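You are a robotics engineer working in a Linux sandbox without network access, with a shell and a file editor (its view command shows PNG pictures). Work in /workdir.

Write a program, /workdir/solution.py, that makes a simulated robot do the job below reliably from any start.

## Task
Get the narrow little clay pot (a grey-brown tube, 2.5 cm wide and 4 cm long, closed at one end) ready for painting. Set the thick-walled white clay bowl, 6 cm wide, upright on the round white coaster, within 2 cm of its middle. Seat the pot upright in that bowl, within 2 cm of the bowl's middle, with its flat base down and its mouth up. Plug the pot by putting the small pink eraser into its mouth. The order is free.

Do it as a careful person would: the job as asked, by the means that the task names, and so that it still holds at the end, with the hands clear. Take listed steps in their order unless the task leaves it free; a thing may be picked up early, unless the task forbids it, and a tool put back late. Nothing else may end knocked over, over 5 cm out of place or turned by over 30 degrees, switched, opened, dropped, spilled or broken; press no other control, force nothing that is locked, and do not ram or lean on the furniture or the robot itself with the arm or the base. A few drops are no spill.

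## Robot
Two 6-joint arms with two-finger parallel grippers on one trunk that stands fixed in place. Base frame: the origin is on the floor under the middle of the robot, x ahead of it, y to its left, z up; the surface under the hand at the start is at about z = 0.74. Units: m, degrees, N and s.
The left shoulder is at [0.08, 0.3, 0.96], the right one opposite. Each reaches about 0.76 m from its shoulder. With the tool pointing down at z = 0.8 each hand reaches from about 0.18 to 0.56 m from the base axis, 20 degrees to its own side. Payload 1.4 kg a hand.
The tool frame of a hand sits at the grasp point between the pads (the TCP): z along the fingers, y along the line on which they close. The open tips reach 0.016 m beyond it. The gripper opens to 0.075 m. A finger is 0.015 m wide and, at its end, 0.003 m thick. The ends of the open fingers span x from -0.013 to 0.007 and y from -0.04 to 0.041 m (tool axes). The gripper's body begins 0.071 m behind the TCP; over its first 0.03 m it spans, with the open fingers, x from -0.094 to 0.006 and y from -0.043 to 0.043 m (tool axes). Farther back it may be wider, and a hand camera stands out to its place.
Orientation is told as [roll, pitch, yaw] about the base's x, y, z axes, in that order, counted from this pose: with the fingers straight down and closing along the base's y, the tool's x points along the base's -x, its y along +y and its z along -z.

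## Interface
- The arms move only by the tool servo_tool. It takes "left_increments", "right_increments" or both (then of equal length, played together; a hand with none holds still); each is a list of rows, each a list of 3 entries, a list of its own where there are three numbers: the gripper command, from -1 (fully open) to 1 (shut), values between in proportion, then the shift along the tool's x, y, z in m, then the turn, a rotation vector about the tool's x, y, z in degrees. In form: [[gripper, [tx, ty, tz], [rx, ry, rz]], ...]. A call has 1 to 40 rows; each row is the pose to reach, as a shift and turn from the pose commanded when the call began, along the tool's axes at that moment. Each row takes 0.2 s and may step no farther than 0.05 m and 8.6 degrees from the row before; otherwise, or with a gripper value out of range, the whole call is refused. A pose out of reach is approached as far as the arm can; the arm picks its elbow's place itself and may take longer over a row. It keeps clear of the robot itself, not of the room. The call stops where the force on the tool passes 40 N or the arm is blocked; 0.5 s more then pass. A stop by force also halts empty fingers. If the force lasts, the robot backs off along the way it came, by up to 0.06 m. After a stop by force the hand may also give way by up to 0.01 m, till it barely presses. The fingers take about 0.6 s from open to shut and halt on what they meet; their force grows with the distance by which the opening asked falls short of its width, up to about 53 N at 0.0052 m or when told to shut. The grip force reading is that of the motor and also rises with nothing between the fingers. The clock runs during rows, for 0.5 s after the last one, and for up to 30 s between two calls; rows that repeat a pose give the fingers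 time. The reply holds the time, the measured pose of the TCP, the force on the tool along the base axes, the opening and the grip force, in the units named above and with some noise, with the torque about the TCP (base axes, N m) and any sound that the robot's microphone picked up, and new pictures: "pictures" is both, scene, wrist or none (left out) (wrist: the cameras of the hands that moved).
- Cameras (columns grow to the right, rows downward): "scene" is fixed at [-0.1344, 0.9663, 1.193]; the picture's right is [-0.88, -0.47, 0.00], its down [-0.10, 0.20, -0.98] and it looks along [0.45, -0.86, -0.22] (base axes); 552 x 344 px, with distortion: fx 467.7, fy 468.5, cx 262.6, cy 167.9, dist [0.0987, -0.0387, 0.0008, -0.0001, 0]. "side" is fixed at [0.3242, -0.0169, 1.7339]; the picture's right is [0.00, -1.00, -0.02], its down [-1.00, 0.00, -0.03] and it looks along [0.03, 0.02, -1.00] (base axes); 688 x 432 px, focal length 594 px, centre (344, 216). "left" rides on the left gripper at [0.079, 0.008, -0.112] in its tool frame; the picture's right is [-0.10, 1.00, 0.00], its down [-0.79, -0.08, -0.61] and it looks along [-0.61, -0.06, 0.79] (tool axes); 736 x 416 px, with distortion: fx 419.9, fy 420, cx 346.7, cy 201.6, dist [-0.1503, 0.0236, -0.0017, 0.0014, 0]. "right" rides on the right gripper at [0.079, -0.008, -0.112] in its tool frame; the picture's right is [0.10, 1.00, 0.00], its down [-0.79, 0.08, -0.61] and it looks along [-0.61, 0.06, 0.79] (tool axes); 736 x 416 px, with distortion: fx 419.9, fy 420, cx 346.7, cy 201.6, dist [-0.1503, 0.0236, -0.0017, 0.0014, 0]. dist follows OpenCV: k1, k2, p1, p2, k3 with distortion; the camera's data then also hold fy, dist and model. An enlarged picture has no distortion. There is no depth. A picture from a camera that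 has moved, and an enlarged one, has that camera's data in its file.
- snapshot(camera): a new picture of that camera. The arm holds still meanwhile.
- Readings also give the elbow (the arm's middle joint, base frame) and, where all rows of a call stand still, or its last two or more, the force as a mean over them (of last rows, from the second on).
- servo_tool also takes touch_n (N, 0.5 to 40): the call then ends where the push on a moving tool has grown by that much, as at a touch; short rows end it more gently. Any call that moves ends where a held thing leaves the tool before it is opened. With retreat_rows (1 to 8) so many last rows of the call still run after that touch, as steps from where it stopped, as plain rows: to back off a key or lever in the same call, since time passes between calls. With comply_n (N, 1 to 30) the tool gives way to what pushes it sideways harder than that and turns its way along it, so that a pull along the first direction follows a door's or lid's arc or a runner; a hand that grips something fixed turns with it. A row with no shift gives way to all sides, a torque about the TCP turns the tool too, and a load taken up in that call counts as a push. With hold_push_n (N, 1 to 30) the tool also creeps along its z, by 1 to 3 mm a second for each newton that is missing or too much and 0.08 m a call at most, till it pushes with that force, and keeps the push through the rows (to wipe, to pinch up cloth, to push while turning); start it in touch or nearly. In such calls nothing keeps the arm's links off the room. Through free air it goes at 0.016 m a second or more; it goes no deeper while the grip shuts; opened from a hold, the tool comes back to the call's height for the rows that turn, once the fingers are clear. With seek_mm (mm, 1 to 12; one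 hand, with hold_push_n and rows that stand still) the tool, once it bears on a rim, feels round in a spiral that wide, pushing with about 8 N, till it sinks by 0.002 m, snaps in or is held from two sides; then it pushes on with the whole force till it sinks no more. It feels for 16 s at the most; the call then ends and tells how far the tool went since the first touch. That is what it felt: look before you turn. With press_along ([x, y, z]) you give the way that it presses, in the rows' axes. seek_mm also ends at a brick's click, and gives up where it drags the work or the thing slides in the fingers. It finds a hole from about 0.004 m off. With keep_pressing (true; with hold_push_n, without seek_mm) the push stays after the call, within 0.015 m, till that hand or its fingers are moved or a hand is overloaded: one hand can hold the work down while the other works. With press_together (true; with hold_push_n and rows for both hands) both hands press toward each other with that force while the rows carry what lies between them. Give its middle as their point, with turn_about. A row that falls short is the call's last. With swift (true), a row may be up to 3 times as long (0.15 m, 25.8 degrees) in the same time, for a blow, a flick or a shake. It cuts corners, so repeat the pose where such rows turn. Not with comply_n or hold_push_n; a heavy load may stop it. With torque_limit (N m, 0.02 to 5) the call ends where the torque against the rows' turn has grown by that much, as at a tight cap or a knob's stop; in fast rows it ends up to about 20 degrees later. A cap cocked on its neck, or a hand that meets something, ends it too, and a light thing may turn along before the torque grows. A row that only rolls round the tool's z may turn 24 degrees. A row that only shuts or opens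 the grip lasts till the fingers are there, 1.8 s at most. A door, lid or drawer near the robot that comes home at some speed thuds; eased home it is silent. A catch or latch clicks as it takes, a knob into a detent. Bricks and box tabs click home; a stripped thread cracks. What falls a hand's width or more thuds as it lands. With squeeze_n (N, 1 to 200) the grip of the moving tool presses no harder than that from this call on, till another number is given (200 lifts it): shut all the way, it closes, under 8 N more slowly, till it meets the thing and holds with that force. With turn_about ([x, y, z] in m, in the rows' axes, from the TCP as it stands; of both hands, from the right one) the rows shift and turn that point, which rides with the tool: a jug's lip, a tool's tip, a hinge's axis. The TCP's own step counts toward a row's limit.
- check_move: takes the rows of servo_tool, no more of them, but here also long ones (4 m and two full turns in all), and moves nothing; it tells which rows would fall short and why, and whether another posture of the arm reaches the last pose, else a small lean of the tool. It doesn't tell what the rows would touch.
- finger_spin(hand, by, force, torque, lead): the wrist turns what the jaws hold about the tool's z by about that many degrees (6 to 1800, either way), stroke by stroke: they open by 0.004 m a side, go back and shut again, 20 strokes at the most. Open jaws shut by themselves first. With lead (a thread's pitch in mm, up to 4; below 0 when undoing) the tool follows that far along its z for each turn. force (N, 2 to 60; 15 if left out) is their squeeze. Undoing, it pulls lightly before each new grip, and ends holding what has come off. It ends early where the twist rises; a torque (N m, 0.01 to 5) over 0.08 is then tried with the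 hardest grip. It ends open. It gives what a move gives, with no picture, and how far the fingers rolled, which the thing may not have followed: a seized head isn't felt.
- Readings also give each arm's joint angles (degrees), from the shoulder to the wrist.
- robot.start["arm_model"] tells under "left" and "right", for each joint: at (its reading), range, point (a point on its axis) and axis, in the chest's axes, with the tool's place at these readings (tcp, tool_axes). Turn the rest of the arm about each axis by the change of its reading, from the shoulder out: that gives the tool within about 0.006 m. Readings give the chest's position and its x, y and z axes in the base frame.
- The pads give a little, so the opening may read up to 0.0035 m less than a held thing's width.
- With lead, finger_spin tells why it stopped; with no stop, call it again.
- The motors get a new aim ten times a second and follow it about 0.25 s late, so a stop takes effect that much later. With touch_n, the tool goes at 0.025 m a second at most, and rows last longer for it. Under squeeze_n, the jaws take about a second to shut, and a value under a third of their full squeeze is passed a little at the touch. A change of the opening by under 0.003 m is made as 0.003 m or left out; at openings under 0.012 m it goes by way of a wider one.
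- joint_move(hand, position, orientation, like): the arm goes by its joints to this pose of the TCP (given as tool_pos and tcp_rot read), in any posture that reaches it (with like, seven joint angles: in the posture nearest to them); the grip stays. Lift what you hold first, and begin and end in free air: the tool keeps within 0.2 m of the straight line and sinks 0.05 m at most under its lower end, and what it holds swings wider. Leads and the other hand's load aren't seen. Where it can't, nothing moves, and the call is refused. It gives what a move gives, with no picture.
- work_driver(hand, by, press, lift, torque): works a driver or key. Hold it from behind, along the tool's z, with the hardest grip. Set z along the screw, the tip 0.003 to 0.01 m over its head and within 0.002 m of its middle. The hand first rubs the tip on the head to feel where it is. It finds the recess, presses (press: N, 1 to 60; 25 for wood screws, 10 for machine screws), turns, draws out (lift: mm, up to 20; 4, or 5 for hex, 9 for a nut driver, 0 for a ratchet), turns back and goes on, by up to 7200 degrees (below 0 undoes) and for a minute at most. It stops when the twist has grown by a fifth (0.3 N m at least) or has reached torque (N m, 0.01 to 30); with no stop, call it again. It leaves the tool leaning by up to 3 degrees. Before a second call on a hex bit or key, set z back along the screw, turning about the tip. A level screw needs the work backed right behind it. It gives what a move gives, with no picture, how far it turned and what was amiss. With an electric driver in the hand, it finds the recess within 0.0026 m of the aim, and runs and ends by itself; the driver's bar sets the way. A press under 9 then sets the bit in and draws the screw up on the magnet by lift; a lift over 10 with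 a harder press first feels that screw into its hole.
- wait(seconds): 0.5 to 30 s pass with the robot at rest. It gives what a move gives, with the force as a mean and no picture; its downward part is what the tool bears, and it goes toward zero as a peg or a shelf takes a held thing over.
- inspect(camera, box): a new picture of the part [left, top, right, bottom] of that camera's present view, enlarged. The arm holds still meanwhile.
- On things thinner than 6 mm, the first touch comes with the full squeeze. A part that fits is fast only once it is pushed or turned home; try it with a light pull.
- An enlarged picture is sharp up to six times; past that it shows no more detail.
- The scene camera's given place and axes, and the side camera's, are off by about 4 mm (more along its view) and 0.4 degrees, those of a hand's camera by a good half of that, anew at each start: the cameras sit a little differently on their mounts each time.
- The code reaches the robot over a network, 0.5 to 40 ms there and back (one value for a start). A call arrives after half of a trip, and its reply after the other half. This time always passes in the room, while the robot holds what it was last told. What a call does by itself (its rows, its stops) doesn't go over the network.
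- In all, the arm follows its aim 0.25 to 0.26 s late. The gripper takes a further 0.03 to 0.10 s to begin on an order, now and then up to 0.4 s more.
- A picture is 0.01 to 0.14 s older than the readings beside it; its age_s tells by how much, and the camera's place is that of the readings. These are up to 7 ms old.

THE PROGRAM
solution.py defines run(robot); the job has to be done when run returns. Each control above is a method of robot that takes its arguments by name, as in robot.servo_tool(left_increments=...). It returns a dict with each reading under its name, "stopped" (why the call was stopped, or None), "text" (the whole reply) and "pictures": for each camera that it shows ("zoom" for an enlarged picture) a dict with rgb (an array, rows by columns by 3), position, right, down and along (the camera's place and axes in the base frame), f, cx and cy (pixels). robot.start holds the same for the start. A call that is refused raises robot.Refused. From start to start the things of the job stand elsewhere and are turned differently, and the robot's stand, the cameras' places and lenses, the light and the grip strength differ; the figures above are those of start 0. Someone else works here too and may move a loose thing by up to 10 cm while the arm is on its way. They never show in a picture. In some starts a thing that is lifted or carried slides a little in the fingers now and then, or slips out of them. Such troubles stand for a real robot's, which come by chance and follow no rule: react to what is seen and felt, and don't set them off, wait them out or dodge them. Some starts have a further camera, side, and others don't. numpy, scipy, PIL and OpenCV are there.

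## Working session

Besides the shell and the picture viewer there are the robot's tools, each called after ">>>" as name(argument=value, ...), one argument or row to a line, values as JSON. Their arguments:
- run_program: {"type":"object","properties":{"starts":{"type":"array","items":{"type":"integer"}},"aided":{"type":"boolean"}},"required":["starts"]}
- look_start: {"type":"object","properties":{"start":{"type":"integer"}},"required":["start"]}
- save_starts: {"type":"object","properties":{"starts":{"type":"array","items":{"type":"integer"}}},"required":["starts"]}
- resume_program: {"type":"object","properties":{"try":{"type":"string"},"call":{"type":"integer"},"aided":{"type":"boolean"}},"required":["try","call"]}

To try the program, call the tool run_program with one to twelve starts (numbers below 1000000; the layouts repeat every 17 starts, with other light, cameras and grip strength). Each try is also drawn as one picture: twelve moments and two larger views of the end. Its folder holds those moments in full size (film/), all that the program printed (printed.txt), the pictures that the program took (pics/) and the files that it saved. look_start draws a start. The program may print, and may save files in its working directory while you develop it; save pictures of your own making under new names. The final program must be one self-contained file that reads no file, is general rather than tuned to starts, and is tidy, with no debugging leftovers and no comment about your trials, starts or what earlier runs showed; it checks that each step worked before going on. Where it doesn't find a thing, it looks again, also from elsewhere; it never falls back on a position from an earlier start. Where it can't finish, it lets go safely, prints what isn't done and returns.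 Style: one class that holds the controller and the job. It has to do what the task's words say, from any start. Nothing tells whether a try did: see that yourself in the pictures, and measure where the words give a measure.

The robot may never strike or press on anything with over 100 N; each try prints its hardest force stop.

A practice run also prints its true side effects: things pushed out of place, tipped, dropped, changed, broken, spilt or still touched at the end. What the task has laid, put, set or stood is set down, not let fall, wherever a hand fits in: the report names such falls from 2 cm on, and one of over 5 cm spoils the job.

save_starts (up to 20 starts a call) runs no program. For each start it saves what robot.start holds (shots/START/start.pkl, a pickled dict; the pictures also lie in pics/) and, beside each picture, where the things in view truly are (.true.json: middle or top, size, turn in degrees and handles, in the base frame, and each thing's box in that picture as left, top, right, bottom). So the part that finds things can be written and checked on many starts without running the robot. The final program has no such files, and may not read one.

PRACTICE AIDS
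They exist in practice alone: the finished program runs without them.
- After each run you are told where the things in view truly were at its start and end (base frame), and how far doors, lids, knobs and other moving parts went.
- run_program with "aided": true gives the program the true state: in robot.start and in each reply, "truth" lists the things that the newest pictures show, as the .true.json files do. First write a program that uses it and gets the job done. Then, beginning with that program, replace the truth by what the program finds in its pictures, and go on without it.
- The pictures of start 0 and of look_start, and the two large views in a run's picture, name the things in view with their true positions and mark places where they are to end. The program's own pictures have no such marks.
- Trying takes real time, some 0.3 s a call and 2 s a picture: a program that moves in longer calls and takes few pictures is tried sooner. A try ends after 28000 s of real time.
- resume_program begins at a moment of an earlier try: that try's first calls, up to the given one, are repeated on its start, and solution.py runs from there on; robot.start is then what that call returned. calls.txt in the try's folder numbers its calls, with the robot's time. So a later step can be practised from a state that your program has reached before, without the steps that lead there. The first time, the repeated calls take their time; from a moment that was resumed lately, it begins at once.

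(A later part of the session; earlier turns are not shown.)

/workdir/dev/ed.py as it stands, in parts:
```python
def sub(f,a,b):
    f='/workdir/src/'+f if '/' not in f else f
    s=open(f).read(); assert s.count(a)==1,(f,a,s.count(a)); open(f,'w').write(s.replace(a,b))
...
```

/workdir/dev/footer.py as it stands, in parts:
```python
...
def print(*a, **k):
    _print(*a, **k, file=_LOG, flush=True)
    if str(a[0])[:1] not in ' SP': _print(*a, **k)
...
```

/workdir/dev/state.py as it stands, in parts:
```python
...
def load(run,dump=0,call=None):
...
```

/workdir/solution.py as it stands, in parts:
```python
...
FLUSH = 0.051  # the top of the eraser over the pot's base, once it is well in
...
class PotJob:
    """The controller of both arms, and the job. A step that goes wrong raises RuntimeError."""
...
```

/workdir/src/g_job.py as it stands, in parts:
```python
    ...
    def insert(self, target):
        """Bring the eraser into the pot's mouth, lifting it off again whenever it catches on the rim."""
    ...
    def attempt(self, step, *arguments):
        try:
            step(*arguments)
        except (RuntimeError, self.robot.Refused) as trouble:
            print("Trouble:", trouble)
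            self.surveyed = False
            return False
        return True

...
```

View /workdir/view/f47.png

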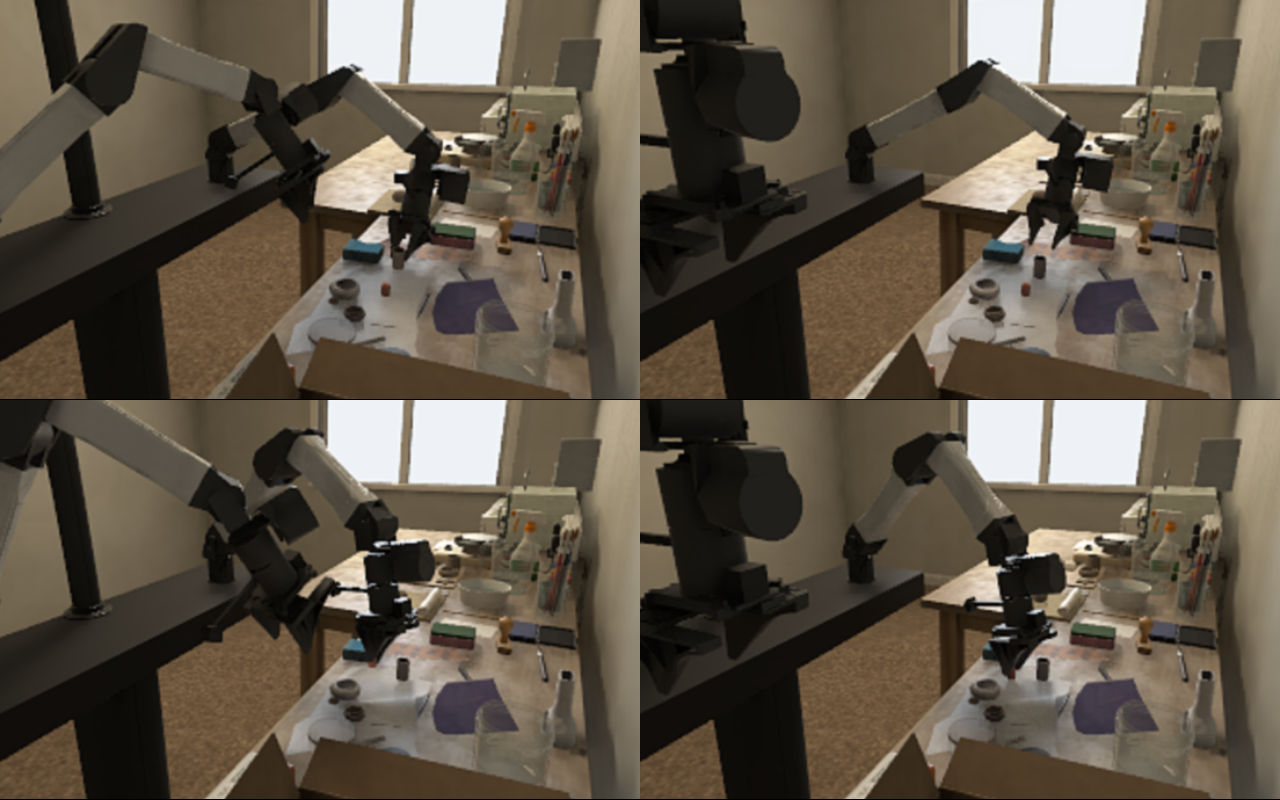

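```bash
cd /workdir && python - <<'E'
import cv2, numpy as np
ims=[cv2.resize(cv2.imread('runs/029_start47/film/'+n)[220:380,280:520],None,fx=2.6,fy=2.6,interpolation=cv2.INTER_CUBIC) for n in ['00_0s.png','04_117s.png','05_149s.png','11_535s.png']]
cv2.imwrite('view/f47.png', np.vstack([np.hstack(ims[:2]),np.hstack(ims[2:])]))
E
ls runs/029_start47/pics | wc -l; ls runs/029_start47/pics | grep png | sed -n 18,60p | tr '\n' ' '; grep -n "" runs/029_start47/calls.txt | sed -n 60,100p | cut -c1-100
```

```text
310
028_right.png 030_left.png 031_right.png 034_left.png 035_right.png 043_left.png 046_left.png 053_left.png 059_left.png 069_left.png 070_right.png 071_zoom.png 072_zoom.png 075_left.png 076_right.png 077_zoom.png 078_zoom.png 087_left.png 088_right.png 089_zoom.png 090_zoom.png 098_left.png 099_zoom.png 102_left.png 107_left.png 113_left.png 120_left.png 121_right.png 122_zoom.png 123_zoom.png 126_left.png 127_right.png 128_zoom.png 136_left.png 137_right.png 138_zoom.png 139_zoom.png 146_left.png 147_zoom.png 150_left.png 154_left.png 159_left.png 165_left.png 60:60 95.9 s inspect
61:61 95.9 s inspect
62:62 99.6 s servo_tool
63:63 100.6 s wait
64:64 100.6 s snapshot
65:65 100.6 s snapshot
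66:66 100.7 s inspect
67:67 100.7 s inspect
68:68 103.8 s servo_tool
69:69 104.7 s servo_tool
70:70 105.4 s servo_tool
71:71 106.7 s servo_tool
72:72 108.7 s servo_tool
73:73 109.7 s wait
74:74 109.7 s snapshot
75:75 109.7 s snapshot
76:76 109.7 s inspect
77:77 109.7 s inspect
78:78 117.4 s servo_tool
79:79 118.1 s servo_tool
80:80 119.8 s servo_tool
81:81 123.6 s servo_tool
82:82 124.6 s wait
83:83 124.6 s snapshot
84:84 124.6 s inspect
85:85 127.5 s servo_tool
86:86 128.5 s wait
87:87 128.5 s snapshot
88:88 130.8 s servo_tool
89:89 131.7 s servo_tool
90:90 132.7 s wait
91:91 132.7 s snapshot
92:92 134.8 s servo_tool
93:93 136.9 s servo_tool
94:94 138.4 s servo_tool
95:95 139.4 s wait
96:96 139.4 s snapshot
97:97 142.2 s servo_tool
98:98 144.8 s servo_tool
99:99 145.8 s servo_tool
100:100 149.4 s servo_tool
```

View /workdir/view/f47.png

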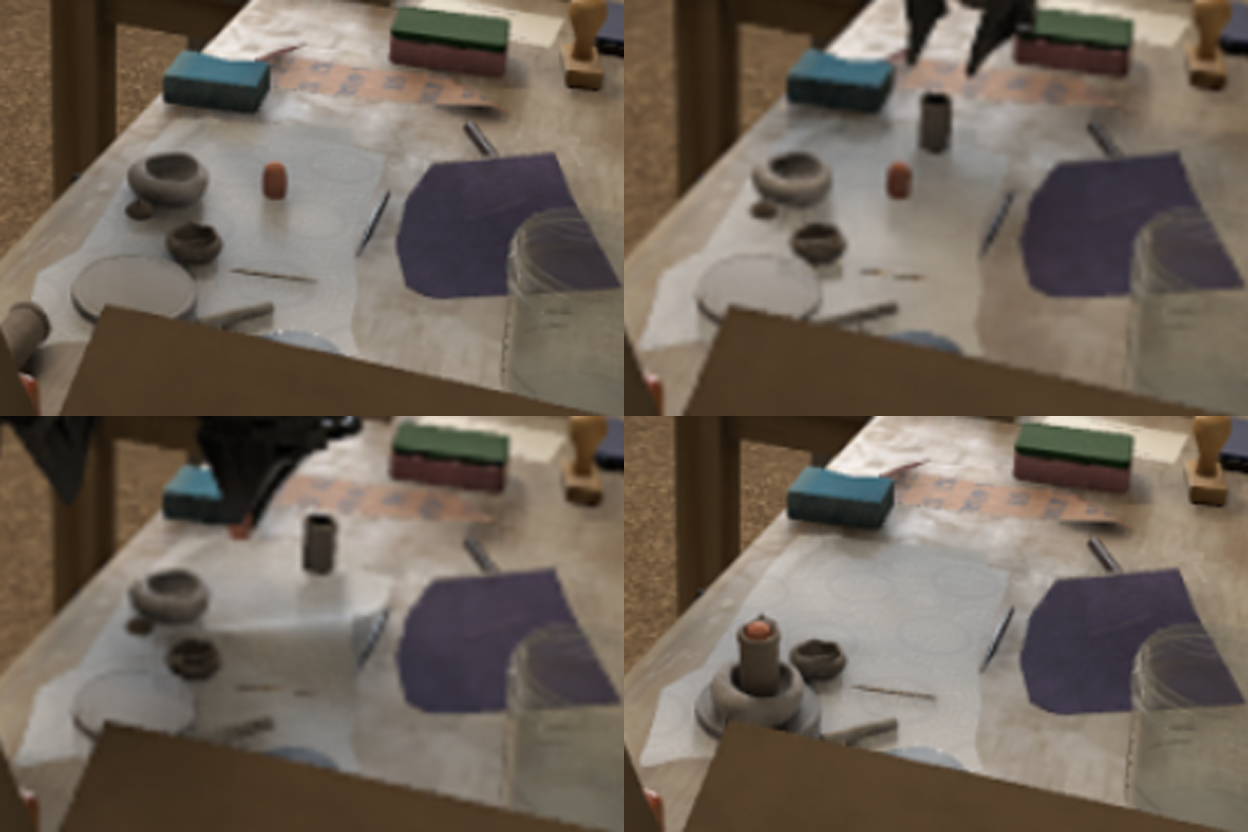

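```bash
cd /workdir && python - <<'E'
import cv2, numpy as np
ims=[cv2.imread('runs/029_start47/pics/'+n) for n in ['098_left.png','102_left.png','107_left.png','113_left.png']]
cv2.imwrite('view/g47.png', np.vstack([np.hstack(ims[:2]),np.hstack(ims[2:])]))
E
```

```text
(no output)
```

View /workdir/view/g47.png

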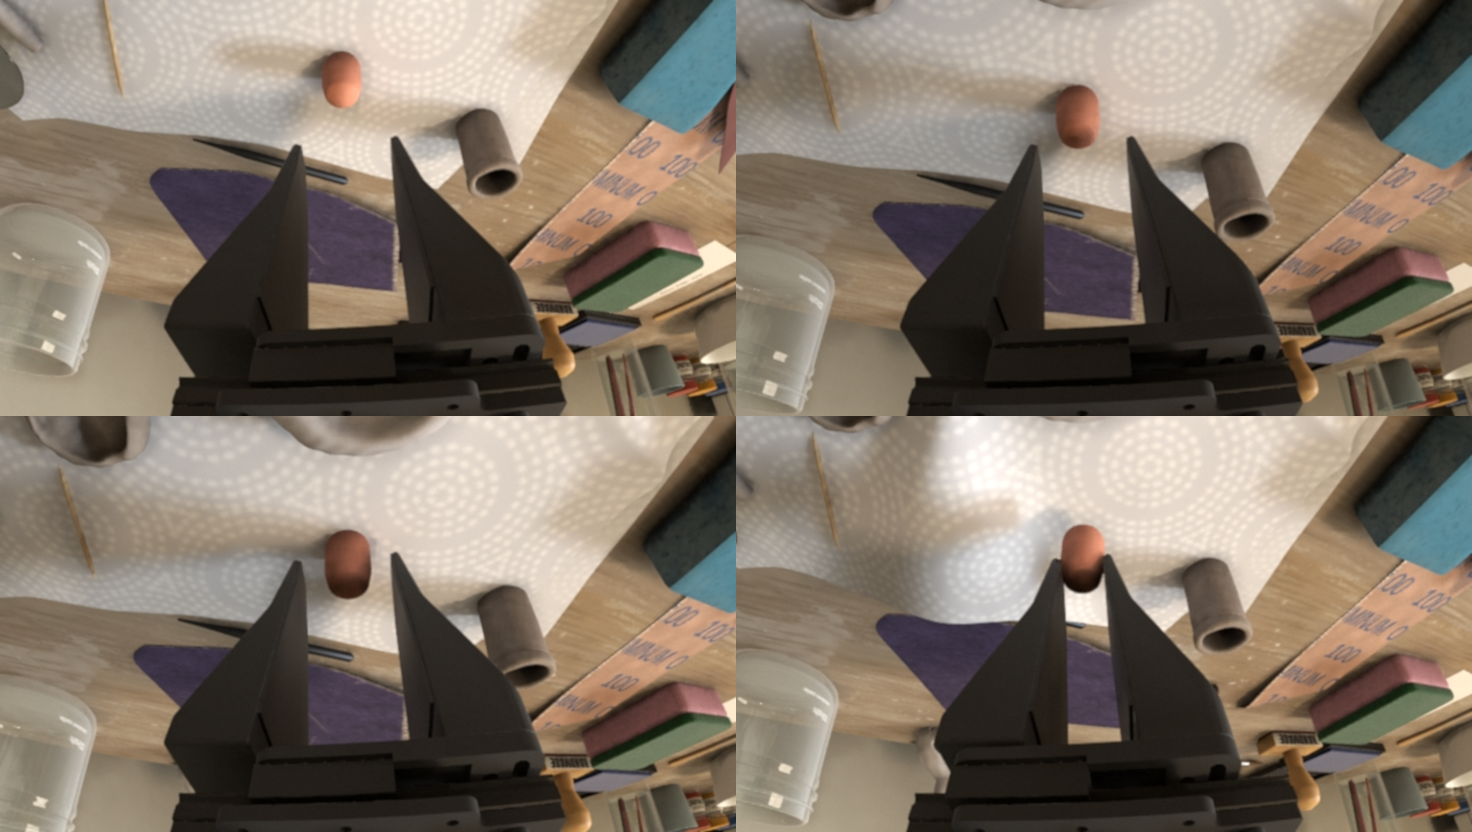

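```bash
cd /workdir && cat dev/fault.py; cat dev/ed.py; cat dev/sum.py; ls dev
```

```text
# ======== development: pretend that a thing was moved, by shifting the belief of where it is
import os as _os
_F = Record(done=False, rng=np.random.default_rng(1), mode=None)
_MODES = [('coaster', 'far'), ('pot', 'far'), ('stack', 'far'), ('first', 'far'), ('coaster', 'near'), ('pot', 'near'), ('stack', 'near'), ('first', 'near')]
def _shift(J, names):
    _F.done = True; here = middle(names[0], J.things[names[0]])[:2]
    if _F.mode[1] == 'near':
        a = _F.rng.uniform(0, 7); d = _F.rng.uniform(.01, .025) * np.array([np.cos(a), np.sin(a)])
    else:
        busy = widen(J.relief(*names), extent(names[-1]) + .005) > .008; C = cell_centres(); r = np.linalg.norm(C - here, axis=2)
        ok = np.argwhere(~busy & (r > .05) & (r < .1) & (C[..., 0] > here[0] - .02)); d = C[tuple(ok[_F.rng.integers(len(ok))])] - here
    for n in names: J.things[n] = make_pose(J.things[n].p + np.r_[d, 0], J.things[n].axis)
    print('FAULT', names, d * 1e3)
def _f1(J, r, s, plan):
    if _F.done or plan.stop is not None: return
    if (plan.name, _F.mode[0]) == ('bowl', 'coaster'): _shift(J, ['coaster'])
    if (plan.name, _F.mode[0]) == ('eraser', 'pot'): _shift(J, ['pot'])
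    if (plan.name, _F.mode[0]) == ('plugged pot', 'stack'): _shift(J, ['bowl', 'coaster'])
_wrap('pick', None, _f1)
def _f2(J):
    if _F.mode is None:
        k = int(abs(J.robot.start['left_tool_pos'][0]) * 1e4 + abs(J.robot.start['right_tool_pos'][1]) * 1e4)
        _F.mode = _MODES[_WHICH.get(tuple(np.round(J.robot.start['left_tool_pos'], 4)), k) % 8]; _F.rng = np.random.default_rng(k); print('FAULT mode', _F.mode)
    if not _F.done and _F.mode[0] == 'first': _shift(J, [J.pot if not is_standing(J.things[J.pot]) else 'eraser'])
_wrap('next_carry', _f2, None)
_WHICH = {(0.3966, 0.2977, 0.8858): 0, (0.3996, 0.2988, 0.8859): 1, (0.3976, 0.3005, 0.8972): 2, (0.3976, 0.2991, 0.8846): 3, (0.3972, 0.2998, 0.8854): 4, (0.3959, 0.3012, 0.8865): 5, (0.3972, 0.3009, 0.8851): 6, (0.3949, 0.3029, 0.8871): 7}
def sub(f,a,b):
    f='/workdir/src/'+f if '/' not in f else f
    s=open(f).read(); assert s.count(a)==1,(f,a,s.count(a)); open(f,'w').write(s.replace(a,b))
def between(f,a,b,new):
    f='/workdir/src/'+f if '/' not in f else f
    s=open(f).read(); assert s.count(a)==1,(f,a,s.count(a)); i=s.index(a); j=s.index(b,i) if b else len(s); open(f,'w').write(s[:i]+new+s[j:])
# summary of runs: outcome by the last truth in the log, and events
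import sys,glob,re,pickle,numpy as np
for d in sorted(sum([glob.glob('/workdir/runs/%s*'%a) for a in sys.argv[1:]],[])):
    try: L=open(d+'/log.txt').read().split('\n')
    except Exception: print(d,'no log'); continue
    ev=[]
    for l in L:
        if l.startswith('PLAN'): w=l.replace('plugged pot','ppot').split(); ev.append('%s/%s%s(%s)'%(w[1],w[2][0],'' if 'seat' in l else '>spot',w[-3]))
        elif l.startswith('SURVEY'): ev.append('S')
        elif l.startswith(('Trouble','Traceback','PRESS','Not done','Done','!')): ev.append('['+l.strip().replace('Trouble: ','')[:60]+']')
        elif 'SOUND' in l: ev.append('snd')
    T={}
    for l in L:
        for m in re.finditer(r"'(\w+)': \((\[[^\]]*\]), (\d+)\)",l): T[m[1]]=(np.array(eval(m[2]))*1e3,int(m[3]))
    o=''
    if len(T)==4:
        f=lambda a,b:'%.0f,%+.0f,t%d'%(np.linalg.norm((T[a][0]-T[b][0])[:2]),T[a][0][2]-T[b][0][2],T[a][1])
        o='bowl %s pot %s eraser %s'%(f('bowl','coaster'),f('pot','bowl'),f('eraser','pot'))
    print(d.split('/')[-1],o,'|',' '.join(ev),'|',[l for l in L if l.startswith('time')])
all.py
btilt.py
build.sh
byaw.py
calf.py
calib.py
calls.py
cams.py
collect.py
ed.py
exp1.py
exp2.py
exp3.py
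exp4.py
exp5.py
exp6.py
exp7.py
exp8.py
exp9.py
fault.py
find.py
fing.py
fing2.py
fit.py
footer.py
hm.py
jm.py
joints.py
kin.py
lag.py
lag2.py
lag3.py
lag4.py
lag5.py
lag6.py
lag7.py
lag8.py
lag9.py
lagdata.py
lg.sh
lib.py
list.py
loc.py
mem.py
moved.py
plot.py
poses.pkl
prep.py
replay.py
resurvey.py
resurvey2.py
seats.py
sheet.py
spots.py
state.py
sum.py
t.py
tile.py
tp2.py
tplan.py
tplug.py
z.py
```

```bash
cd /workdir && ls shots | tr '\n' ' '; python - <<'E'
import pickle,glob,numpy as np
for k in range(0,17):
    try: s=pickle.load(open(f'shots/{k}/start.pkl','rb')); print(k, s['left_tool_pos'])
    except Exception as e: print(k,e)
E
grep -h "fingers l 0.0\|fingers r 0.0" runs/029_start44/log.txt; grep -h "plug top" runs/029*/log.txt | tr '\n' ' '
```

```text
0 1 10 11 12 13 14 15 16 17 18 19 2 20 21 22 23 24 25 26 27 28 29 3 30 31 32 33 34 35 36 4 5 6 7 8 9 0 [0.3948, 0.3027, 0.8872]
1 [0.3976, 0.2999, 0.8847]
2 [0.3979, 0.2971, 0.885]
3 [0.3971, 0.3024, 0.8847]
4 [0.3962, 0.3021, 0.8856]
5 [0.3934, 0.3022, 0.8947]
6 [0.3968, 0.2973, 0.8845]
7 [0.3974, 0.3028, 0.8856]
8 [0.3968, 0.3013, 0.8847]
9 [0.3967, 0.2997, 0.8852]
10 [0.3996, 0.3033, 0.887]
11 [0.3955, 0.3027, 0.8897]
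12 [0.3978, 0.303, 0.885]
13 [0.3974, 0.2998, 0.8855]
14 [0.2696, 0.5874, 0.8824]
15 [0.396, 0.2996, 0.8869]
16 [0.397, 0.2994, 0.8847]
  fingers l 0.0 -> 24.4 force 17.1 
  fingers l 0.0 -> 14.9 force 16.4 
  fingers l 0.0 -> 56.7 force 15.9 
  fingers l 0.0 -> 24.1 force 16.1 
   plug top 41.8    plug top 42.5    plug top 42.0    plug top 41.8    plug top 42.1    plug top 42.0    plug top 41.9    plug top 41.8    plug top 45.6    plug top 44.9    plug top 44.9    plug top None    plug top 42.7    plug top 42.6    plug top 41.9    plug top 42.0    plug top 44.7    plug top 43.8    plug top 44.8    plug top 44.8    plug top 41.2    plug top 41.5    plug top 42.2    plug top 49.2    plug top 49.0    plug top 48.4    plug top 42.2    plug top 41.4    plug top 42.7    plug top 41.8    plug top 45.6    plug top 45.3    plug top 41.3    plug top 41.7    plug top 41.9 
```

```bash
cd /workdir && python - <<'E'
import sys; sys.path.insert(0,'dev')
from ed import *
sub('g_job.py','except (RuntimeError, self.robot.Refused) as trouble:','except (RuntimeError, ValueError, LookupError, cv2.error, self.robot.Refused) as trouble:')
E
cat > dev/exp10.py <<'E'

# ======== development: force the rarely used paths
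_M = {(0.3948, 0.3027): 'pot', (0.3976, 0.2999): 'eraser', (0.3979, 0.2971): 'bowl', (0.3971, 0.3024): 'plugged pot', (0.3962, 0.3021): 'press', (0.3934, 0.3022): 'press'}
_put = PotJob.put
def _failing(J):
    global FLUSH
    mode = _M[tuple(J.robot.start['left_tool_pos'][:2])]
    if mode == 'press': FLUSH = 0.040
    if J.held.name == mode: raise RuntimeError('forced ' + mode)
    _put(J)
PotJob.put = _failing
E
sh dev/build.sh && cat dev/exp10.py >> solution.py && python -m py_compile solution.py
```

```text
2052 solution.py
```

>>> run_program(
  starts=[0,1,2,3,4,5],
  aided=true,
)

```text
start 0: the program ran to its end; ended at 99 s after 59 calls; force stops 1, the hardest at 40 N; side effects: none; picture: runs/030_start0/film.png
truly, at the start (base frame, m): clay pinch bowl middle [0.467, 0.112, 0.751], turned -90.0 degrees; round clay coaster middle [0.495, -0.015, 0.744], turned -90.0 degrees; tall clay pot middle [0.458, -0.097, 0.753], turned -170.0 degrees; pink eraser middle [0.535, 0.14, 0.753], turned -91.0 degrees; sanding sponge middle [0.443, 0.273, 0.753]; terracotta clay pack middle [0.46, -0.2, 0.755], turned -90.0 degrees; front end flap middle [0.568, -0.341, 0.892], turned to 22.0 degrees (shut -90.0, open 22.0); yellow slip cup middle [0.535, -0.221, 0.756], turned -90.0 degrees; emery cloth middle [0.541, 0.35, 0.743], its own corners [[0.491, 0.376, 0.755], [0.447, 0.304, 0.744], [0.658, 0.337, 0.745], [0.624, 0.384, 0.74]], 100% lying open; round sponge middle [0.483, -0.451, 0.754]; paper towel middle [0.506, 0.146, 0.74], its own corners [[0.433, 0.225, 0.74], [0.441, 0.042, 0.74], [0.596, 0.054, 0.74], [0.56, 0.266, 0.74]], 100% lying open; clay pack middle [0.628, -0.334, 0.774], turned -85.0 degrees; pink sponge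 middle [0.6, 0.435, 0.756]; clay stopper middle [0.461, 0.073, 0.748], turned -90.0 degrees; paper towel middle [0.512, 0.086, 0.741], its own corners [[0.429, 0.22, 0.74], [0.452, -0.088, 0.74], [0.631, -0.007, 0.74], [0.592, 0.231, 0.741]], 100% lying open; near side flap middle [0.689, -0.226, 0.871], turned to 78.0 degrees (shut -90.0, open 78.0)
truly, at the end (base frame, m): clay pinch bowl middle [0.467, 0.112, 0.751], turned -90.0 degrees; round clay coaster middle [0.503, -0.012, 0.744], turned -89.0 degrees; tall clay pot middle [0.525, -0.116, 0.752], turned -169.0 degrees; pink eraser middle [0.535, 0.14, 0.753], turned -91.0 degrees; front end flap middle [0.568, -0.341, 0.892], turned to 22.0 degrees (shut -90.0, open 22.0); sanding sponge middle [0.443, 0.273, 0.753]; terracotta clay pack middle [0.459, -0.2, 0.755], turned -89.0 degrees; round sponge middle [0.483, -0.451, 0.754]; emery cloth middle [0.541, 0.35, 0.743], its own corners [[0.491, 0.376, 0.755], [0.447, 0.304, 0.744], [0.658, 0.337, 0.745], [0.624, 0.384, 0.74]], 100% lying open; yellow slip cup middle [0.535, -0.221, 0.756], turned -90.0 degrees; paper towel middle [0.506, 0.146, 0.74], its own corners [[0.433, 0.225, 0.74], [0.441, 0.042, 0.74], [0.596, 0.054, 0.74], [0.56, 0.266, 0.74]], 100% lying open; clay pack middle [0.628, -0.334, 0.774], turned -85.0 degrees; pink sponge middle [0.6, 0.435, 0.756]; clay stopper middle [0.461, 0.073, 0.748], turned -90.0 degrees; canvas board middle [0.445, 0.63, 0.746], turned -90.0 degrees; near side flap middle [0.689, -0.226, 0.871], turned to 78.0 degrees (shut -90.0, open 78.0)
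truly, parts that move: front end flap turns from -90 (shut) to 22 (open) degrees: 22 at the start, 22 to 22 on the way, 22 at the end; near side flap turns from -90 (shut) to 78 (open) degrees: 78 at the start, 78 to 78 on the way, 78 at the end; far side flap turns from -90 (shut) to 26 (open) degrees: 26 at the start, 26 to 26 on the way, 26 at the end
Trouble: forced pot
Trouble: forced pot
Trouble: forced pot
Trouble: forced pot
Trouble: forced pot
Trouble: forced pot
Trouble: forced pot
Trouble: forced pot
Trouble: forced pot
Trouble: forced pot
Trouble: a move fell short: stopped in row 22 (right hand): the force on the tool passed its limit at 40 N (the readings are from after the stop); the commanded pose is now the measured one
Not done: the pot is not plugged with the eraser; the bowl is not on the coaster; the pot is not upright in the bowl
time 197 cpu 43 mem 316

start 1: the program ran to its end; ended at 150 s after 113 calls; force stops 0; side effects: none; picture: runs/030_start1/film.png
truly, at the start (base frame, m): clay pinch bowl middle [0.482, 0.235, 0.751], turned 16.0 degrees; round clay coaster middle [0.495, 0.085, 0.744], turned -90.0 degrees; tall clay pot middle [0.458, 0.003, 0.753], turned -170.0 degrees; pink eraser middle [0.559, 0.281, 0.753], turned 64.0 degrees; sanding sponge middle [0.443, 0.373, 0.753]; round sponge middle [0.483, -0.351, 0.754]; front end flap middle [0.568, -0.241, 0.892], turned to 22.0 degrees (shut -90.0, open 22.0); paper towel middle [0.506, 0.246, 0.74], its own corners [[0.433, 0.325, 0.74], [0.441, 0.142, 0.74], [0.596, 0.154, 0.74], [0.56, 0.366, 0.74]], 100% lying open; clay stopper middle [0.461, 0.173, 0.748], turned -90.0 degrees; paper towel middle [0.512, 0.186, 0.741], its own corners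 [[0.429, 0.32, 0.74], [0.452, 0.012, 0.74], [0.631, 0.093, 0.74], [0.592, 0.331, 0.741]], 100% lying open; small clay dish middle [0.51, 0.147, 0.747], turned -90.0 degrees; terracotta clay pack middle [0.46, -0.1, 0.755], turned -90.0 degrees; emery cloth middle [0.541, 0.45, 0.743], its own corners [[0.491, 0.476, 0.755], [0.447, 0.404, 0.744], [0.658, 0.437, 0.745], [0.624, 0.484, 0.74]], 100% lying open; steel modelling tool middle [0.606, 0.231, 0.743], turned 91.0 degrees; yellow slip cup middle [0.535, -0.121, 0.756], turned -90.0 degrees; clay pack middle [0.628, -0.234, 0.774], turned -85.0 degrees
truly, at the end (base frame, m): clay pinch bowl middle [0.482, 0.235, 0.751], turned 16.0 degrees; round clay coaster middle [0.495, 0.085, 0.744], turned -90.0 degrees; tall clay pot middle [0.563, 0.206, 0.761], turned -118.0 degrees; pink eraser middle [0.559, 0.282, 0.753], turned 64.0 degrees; sanding sponge middle [0.443, 0.373, 0.753]; round sponge middle [0.483, -0.351, 0.754]; front end flap middle [0.568, -0.241, 0.892], turned to 22.0 degrees (shut -90.0, open 22.0); paper towel middle [0.506, 0.246, 0.74], its own corners [[0.433, 0.325, 0.74], [0.441, 0.142, 0.74], [0.596, 0.154, 0.74], [0.56, 0.366, 0.74]], 100% lying open; clay stopper middle [0.461, 0.173, 0.748], turned -90.0 degrees; emery cloth middle [0.541, 0.45, 0.743], its own corners [[0.491, 0.476, 0.755], [0.447, 0.404, 0.744], [0.658, 0.437, 0.745], [0.624, 0.484, 0.74]], 100% lying open; paper towel middle [0.512, 0.186, 0.741], its own corners [[0.429, 0.32, 0.74], [0.452, 0.012, 0.742], [0.631, 0.093, 0.74], [0.592, 0.331, 0.741]], 100% lying open; small clay dish middle [0.51, 0.147, 0.747], turned -90.0 degrees; terracotta clay pack middle [0.46, -0.1, 0.755], turned -90.0 degrees;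 steel modelling tool middle [0.606, 0.231, 0.743], turned 91.0 degrees; toothpick middle [0.565, 0.143, 0.742], turned -168.0 degrees; yellow slip cup middle [0.535, -0.121, 0.756], turned -90.0 degrees
truly, parts that move: front end flap turns from -90 (shut) to 22 (open) degrees: 22 at the start, 22 to 22 on the way, 22 at the end; far side flap turns from -90 (shut) to 26 (open) degrees: 26 at the start, 26 to 26 on the way, 26 at the end; near side flap turns from -90 (shut) to 78 (open) degrees: 78 at the start, 78 to 78 on the way, 78 at the end
Trouble: forced eraser
Trouble: forced eraser
Trouble: forced eraser
Trouble: forced eraser
Trouble: forced eraser
Trouble: forced eraser
Trouble: forced eraser
Trouble: forced eraser
Trouble: forced eraser
Trouble: forced eraser
Not done: the pot is not plugged with the eraser; the bowl is not on the coaster; the pot is not upright in the bowl
time 288 cpu 57 mem 323

start 2: the program ran to its end; ended at 223 s after 174 calls; force stops 0; side effects: none; picture: runs/030_start2/film.png
truly, at the start (base frame, m): clay pinch bowl middle [0.517, 0.112, 0.751], turned -90.0 degrees; round clay coaster middle [0.545, -0.015, 0.744], turned -90.0 degrees; tall clay pot middle [0.508, -0.097, 0.753], turned -170.0 degrees; pink eraser middle [0.585, 0.14, 0.753], turned -91.0 degrees; sanding sponge middle [0.493, 0.273, 0.753]; terracotta clay pack middle [0.51, -0.2, 0.755], turned -90.0 degrees; front end flap middle [0.618, -0.341, 0.892], turned to 22.0 degrees (shut -90.0, open 22.0); round sponge middle [0.533, -0.451, 0.754]; emery cloth middle [0.591, 0.35, 0.743], its own corners [[0.541, 0.376, 0.755], [0.497, 0.304, 0.744], [0.708, 0.337, 0.745], [0.674, 0.384, 0.74]], 100% lying open;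 yellow slip cup middle [0.585, -0.221, 0.756], turned -90.0 degrees; paper towel middle [0.556, 0.146, 0.74], its own corners [[0.483, 0.225, 0.74], [0.491, 0.042, 0.74], [0.646, 0.054, 0.74], [0.61, 0.266, 0.74]], 100% lying open; clay stopper middle [0.511, 0.073, 0.748], turned -90.0 degrees; clay pack middle [0.678, -0.334, 0.774], turned -85.0 degrees; paper towel middle [0.562, 0.086, 0.741], its own corners [[0.479, 0.22, 0.74], [0.502, -0.088, 0.74], [0.681, -0.007, 0.74], [0.642, 0.231, 0.741]], 100% lying open; pink sponge middle [0.65, 0.435, 0.756]; small clay dish middle [0.56, 0.047, 0.747], turned -90.0 degrees
truly, at the end (base frame, m): clay pinch bowl middle [0.512, 0.18, 0.751], turned -90.0 degrees; round clay coaster middle [0.545, -0.015, 0.744], turned -90.0 degrees; tall clay pot middle [0.589, 0.219, 0.761], turned -122.0 degrees; pink eraser middle [0.589, 0.219, 0.774], turned -126.0 degrees; sanding sponge middle [0.493, 0.273, 0.753]; front end flap middle [0.618, -0.341, 0.892], turned to 22.0 degrees (shut -90.0, open 22.0); terracotta clay pack middle [0.51, -0.2, 0.755], turned -90.0 degrees; round sponge middle [0.533, -0.451, 0.754]; emery cloth middle [0.591, 0.35, 0.743], its own corners [[0.541, 0.376, 0.755], [0.497, 0.304, 0.744], [0.708, 0.337, 0.745], [0.674, 0.384, 0.74]], 100% lying open; yellow slip cup middle [0.585, -0.221, 0.756], turned -90.0 degrees; paper towel middle [0.556, 0.146, 0.74], its own corners [[0.483, 0.225, 0.74], [0.491, 0.042, 0.74], [0.646, 0.054, 0.74], [0.61, 0.266, 0.74]], 100% lying open; clay stopper middle [0.511, 0.073, 0.748], turned -90.0 degrees; lump of soft clay middle [0.47, 0.635, 0.766]; pink sponge middle [0.65, 0.435, 0.756]; clay pack middle [0.678, -0.334, 0.774], turned -85.0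 degrees; canvas board middle [0.495, 0.63, 0.746], turned -90.0 degrees
truly, parts that move: front end flap turns from -90 (shut) to 22 (open) degrees: 22 at the start, 22 to 22 on the way, 22 at the end; near side flap turns from -90 (shut) to 78 (open) degrees: 78 at the start, 78 to 78 on the way, 78 at the end; far side flap turns from -90 (shut) to 26 (open) degrees: 26 at the start, 26 to 26 on the way, 26 at the end
Trouble: forced bowl
Trouble: forced bowl
Trouble: forced bowl
Trouble: forced bowl
Trouble: forced bowl
Trouble: forced bowl
Trouble: forced bowl
Trouble: forced bowl
Trouble: forced bowl
Trouble: forced bowl
Not done: the bowl is not on the coaster; the pot is not upright in the bowl
time 393 cpu 74 mem 317

start 3: the program ran to its end; ended at 349 s after 263 calls; force stops 0; side effects: none; picture: runs/030_start3/film.png
truly, at the start (base frame, m): clay pinch bowl middle [0.488, 0.14, 0.751], turned -179.0 degrees; round clay coaster middle [0.508, -0.071, 0.744], turned 47.0 degrees; tall clay pot middle [0.547, -0.115, 0.752], turned -27.0 degrees; pink eraser middle [0.609, 0.091, 0.753], turned -157.0 degrees; sanding sponge middle [0.493, 0.273, 0.753]; terracotta clay pack middle [0.51, -0.2, 0.755], turned -90.0 degrees; front end flap middle [0.618, -0.341, 0.892], turned to 22.0 degrees (shut -90.0, open 22.0); round sponge middle [0.533, -0.451, 0.754]; emery cloth middle [0.591, 0.35, 0.743], its own corners [[0.541, 0.376, 0.755], [0.497, 0.304, 0.744], [0.708, 0.337, 0.745], [0.674, 0.384, 0.74]], 100% lying open; yellow slip cup middle [0.585, -0.221, 0.756], turned -90.0 degrees; paper towel middle [0.556, 0.146, 0.74], its own corners [[0.483, 0.225, 0.74], [0.491, 0.042, 0.74], [0.646, 0.054, 0.74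], [0.61, 0.266, 0.74]], 100% lying open; clay stopper middle [0.511, 0.073, 0.748], turned -90.0 degrees; clay pack middle [0.678, -0.334, 0.774], turned -85.0 degrees; pink sponge middle [0.65, 0.435, 0.756]; paper towel middle [0.562, 0.086, 0.741], its own corners [[0.479, 0.22, 0.74], [0.502, -0.088, 0.74], [0.681, -0.007, 0.74], [0.642, 0.231, 0.741]], 100% lying open; small clay dish middle [0.56, 0.047, 0.747], turned -90.0 degrees
truly, at the end (base frame, m): clay pinch bowl middle [0.51, -0.071, 0.757], turned -158.0 degrees; round clay coaster middle [0.51, -0.07, 0.744], turned 44.0 degrees; tall clay pot middle [0.562, 0.13, 0.761], turned 61.0 degrees; pink eraser middle [0.562, 0.13, 0.773], turned 171.0 degrees; front end flap middle [0.618, -0.341, 0.892], turned to 22.0 degrees (shut -90.0, open 22.0); sanding sponge middle [0.493, 0.273, 0.753]; terracotta clay pack middle [0.51, -0.2, 0.755], turned -90.0 degrees; round sponge middle [0.533, -0.451, 0.754]; yellow slip cup middle [0.585, -0.221, 0.756], turned -90.0 degrees; emery cloth middle [0.591, 0.35, 0.743], its own corners [[0.541, 0.376, 0.755], [0.497, 0.304, 0.744], [0.708, 0.337, 0.745], [0.674, 0.384, 0.74]], 100% lying open; paper towel middle [0.556, 0.146, 0.74], its own corners [[0.483, 0.225, 0.74], [0.491, 0.042, 0.74], [0.646, 0.054, 0.74], [0.61, 0.266, 0.74]], 100% lying open; clay pack middle [0.678, -0.334, 0.774], turned -85.0 degrees; lump of soft clay middle [0.47, 0.635, 0.766]; clay stopper middle [0.511, 0.073, 0.748], turned -90.0 degrees; pink sponge middle [0.65, 0.435, 0.756]; canvas board middle [0.495, 0.63, 0.746], turned -90.0 degrees
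truly, parts that move: front end flap turns from -90 (shut) to 22 (open) degrees: 22 at the start, 22 to 22 on the way, 22 at the end; near side flap turns from -90 (shut) to 78 (open) degrees: 78 at the start, 78 to 78 on the way, 78 at the end; far side flap turns from -90 (shut) to 26 (open) degrees: 26 at the start, 26 to 26 on the way, 26 at the end
Trouble: forced plugged pot
Trouble: forced plugged pot
Trouble: forced plugged pot
Trouble: forced plugged pot
Trouble: forced plugged pot
Trouble: forced plugged pot
Trouble: forced plugged pot
Trouble: forced plugged pot
Trouble: forced plugged pot
Trouble: forced plugged pot
Not done: the pot is not upright in the bowl
time 592 cpu 119 mem 316

start 4: the program ran to its end; ended at 359 s after 277 calls; force stops 0; side effects: none; picture: runs/030_start4/film.png
truly, at the start (base frame, m): clay pinch bowl middle [0.415, 0.055, 0.751], turned 18.0 degrees; round clay coaster middle [0.445, -0.115, 0.744], turned -90.0 degrees; tall clay pot middle [0.408, -0.197, 0.753], turned -170.0 degrees; pink eraser middle [0.52, 0.005, 0.753], turned -39.0 degrees; terracotta clay pack middle [0.41, -0.3, 0.755], turned -90.0 degrees; yellow slip cup middle [0.485, -0.321, 0.756], turned -90.0 degrees; emery cloth middle [0.491, 0.25, 0.743], its own corners [[0.441, 0.276, 0.755], [0.397, 0.204, 0.744], [0.608, 0.237, 0.745], [0.574, 0.284, 0.74]], 100% lying open; sanding sponge middle [0.393, 0.173, 0.753]; front end flap middle [0.518, -0.441, 0.892], turned to 22.0 degrees (shut -90.0, open 22.0); pink sponge middle [0.55, 0.335, 0.756]; near side flap middle [0.639, -0.326, 0.871], turned to 78.0 degrees (shut -90.0, open 78.0); steel pottery rib middle [0.525, -0.139, 0.741], turned -90.0 degrees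; clay pack middle [0.578, -0.434, 0.774], turned -85.0 degrees; clay coil middle [0.508, -0.109, 0.745], turned -132.0 degrees; care card middle [0.565, 0.44, 0.74], its own corners [[0.499, 0.407, 0.74], [0.626, 0.398, 0.74], [0.631, 0.473, 0.74], [0.504, 0.482, 0.74]], 100% lying open; lump of soft clay middle [0.37, 0.535, 0.766]
truly, at the end (base frame, m): clay pinch bowl middle [0.445, -0.12, 0.757], turned -12.0 degrees; round clay coaster middle [0.447, -0.118, 0.744], turned -90.0 degrees; tall clay pot middle [0.445, -0.12, 0.778], turned 141.0 degrees; pink eraser middle [0.445, -0.12, 0.791], turned -56.0 degrees; front end flap middle [0.518, -0.441, 0.892], turned to 22.0 degrees (shut -90.0, open 22.0); terracotta clay pack middle [0.41, -0.3, 0.755], turned -90.0 degrees; yellow slip cup middle [0.485, -0.321, 0.756], turned -90.0 degrees; sanding sponge middle [0.393, 0.173, 0.753]; emery cloth middle [0.491, 0.25, 0.743], its own corners [[0.441, 0.276, 0.755], [0.397, 0.204, 0.744], [0.608, 0.237, 0.745], [0.574, 0.284, 0.74]], 100% lying open; pink sponge middle [0.55, 0.335, 0.756]; near side flap middle [0.639, -0.326, 0.871], turned to 78.0 degrees (shut -90.0, open 78.0); round sponge middle [0.433, -0.551, 0.754]; clay pack middle [0.578, -0.434, 0.774], turned -85.0 degrees; care card middle [0.565, 0.44, 0.74], its own corners [[0.499, 0.407, 0.74], [0.626, 0.398, 0.74], [0.631, 0.473, 0.74], [0.504, 0.482, 0.74]], 100% lying open; steel pottery rib middle [0.524, -0.138, 0.741], turned -91.0 degrees; clay coil middle [0.508, -0.109, 0.745], turned -132.0 degrees
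truly, parts that move: front end flap turns from -90 (shut) to 22 (open) degrees: 22 at the start, 22 to 22 on the way, 22 at the end; near side flap turns from -90 (shut) to 78 (open) degrees: 78 at the start, 78 to 78 on the way, 78 at the end; far side flap turns from -90 (shut) to 26 (open) degrees: 26 at the start, 26 to 26 on the way, 26 at the end
Done.
time 638 cpu 122 mem 319

start 5: the program ran to its end; ended at 487 s after 360 calls; force stops 0; side effects: none; picture: runs/030_start5/film.png
truly, at the start (base frame, m): clay pinch bowl middle [0.554, 0.132, 0.751], turned 72.0 degrees; round clay coaster middle [0.58, -0.068, 0.744], turned -104.0 degrees; tall clay pot middle [0.559, -0.116, 0.76], turned -77.0 degrees; pink eraser middle [0.599, 0.194, 0.753], turned -5.0 degrees; sanding sponge middle [0.543, 0.273, 0.753]; terracotta clay pack middle [0.56, -0.2, 0.755], turned -90.0 degrees; round sponge middle [0.583, -0.451, 0.754]; front end flap middle [0.668, -0.341, 0.892], turned to 22.0 degrees (shut -90.0, open 22.0); yellow slip cup middle [0.635, -0.221, 0.756], turned -90.0 degrees; emery cloth middle [0.641, 0.35, 0.743], its own corners [[0.591, 0.376, 0.755], [0.547, 0.304, 0.744], [0.758, 0.337, 0.745], [0.724, 0.384, 0.74]], 100% lying open; paper towel middle [0.606, 0.146, 0.74], its own corners [[0.533, 0.225, 0.74], [0.541, 0.042, 0.74], [0.696, 0.054, 0.74], [0.66, 0.266, 0.74]], 100% lying open; clay stopper middle [0.561, 0.073, 0.748], turned -90.0 degrees; clay pack middle [0.728, -0.334, 0.774], turned -85.0 degrees; paper towel middle [0.612, 0.086, 0.741], its own corners [[0.528, 0.22, 0.74], [0.552, -0.088, 0.74], [0.731, -0.007, 0.74], [0.692, 0.231, 0.741]], 100% lying open; pink sponge middle [0.7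, 0.435, 0.756]; small clay dish middle [0.61, 0.047, 0.747], turned -90.0 degrees
truly, at the end (base frame, m): clay pinch bowl middle [0.583, -0.069, 0.757], turned 81.0 degrees; round clay coaster middle [0.582, -0.068, 0.744], turned -104.0 degrees; tall clay pot middle [0.584, -0.069, 0.778], turned -38.0 degrees; pink eraser middle [0.584, -0.069, 0.789], turned -37.0 degrees; sanding sponge middle [0.543, 0.273, 0.753]; terracotta clay pack middle [0.56, -0.2, 0.755], turned -90.0 degrees; front end flap middle [0.668, -0.341, 0.892], turned to 22.0 degrees (shut -90.0, open 22.0); round sponge middle [0.583, -0.451, 0.754]; emery cloth middle [0.641, 0.35, 0.743], its own corners [[0.591, 0.376, 0.755], [0.547, 0.304, 0.744], [0.758, 0.337, 0.745], [0.724, 0.384, 0.74]], 100% lying open; yellow slip cup middle [0.635, -0.221, 0.756], turned -90.0 degrees; lump of soft clay middle [0.52, 0.635, 0.766]; paper towel middle [0.606, 0.146, 0.74], its own corners [[0.533, 0.225, 0.74], [0.541, 0.042, 0.74], [0.696, 0.054, 0.74], [0.66, 0.266, 0.74]], 100% lying open; clay stopper middle [0.561, 0.073, 0.748], turned -90.0 degrees; canvas board middle [0.545, 0.63, 0.746], turned -90.0 degrees
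truly, parts that move: front end flap turns from -90 (shut) to 22 (open) degrees: 22 at the start, 22 to 22 on the way, 22 at the end; near side flap turns from -90 (shut) to 78 (open) degrees: 78 at the start, 78 to 78 on the way, 78 at the end; far side flap turns from -90 (shut) to 26 (open) degrees: 26 at the start, 26 to 26 on the way, 26 at the end
Trouble: the bowl slipped from the fingers
Done.
time 786 cpu 157 mem 369
```

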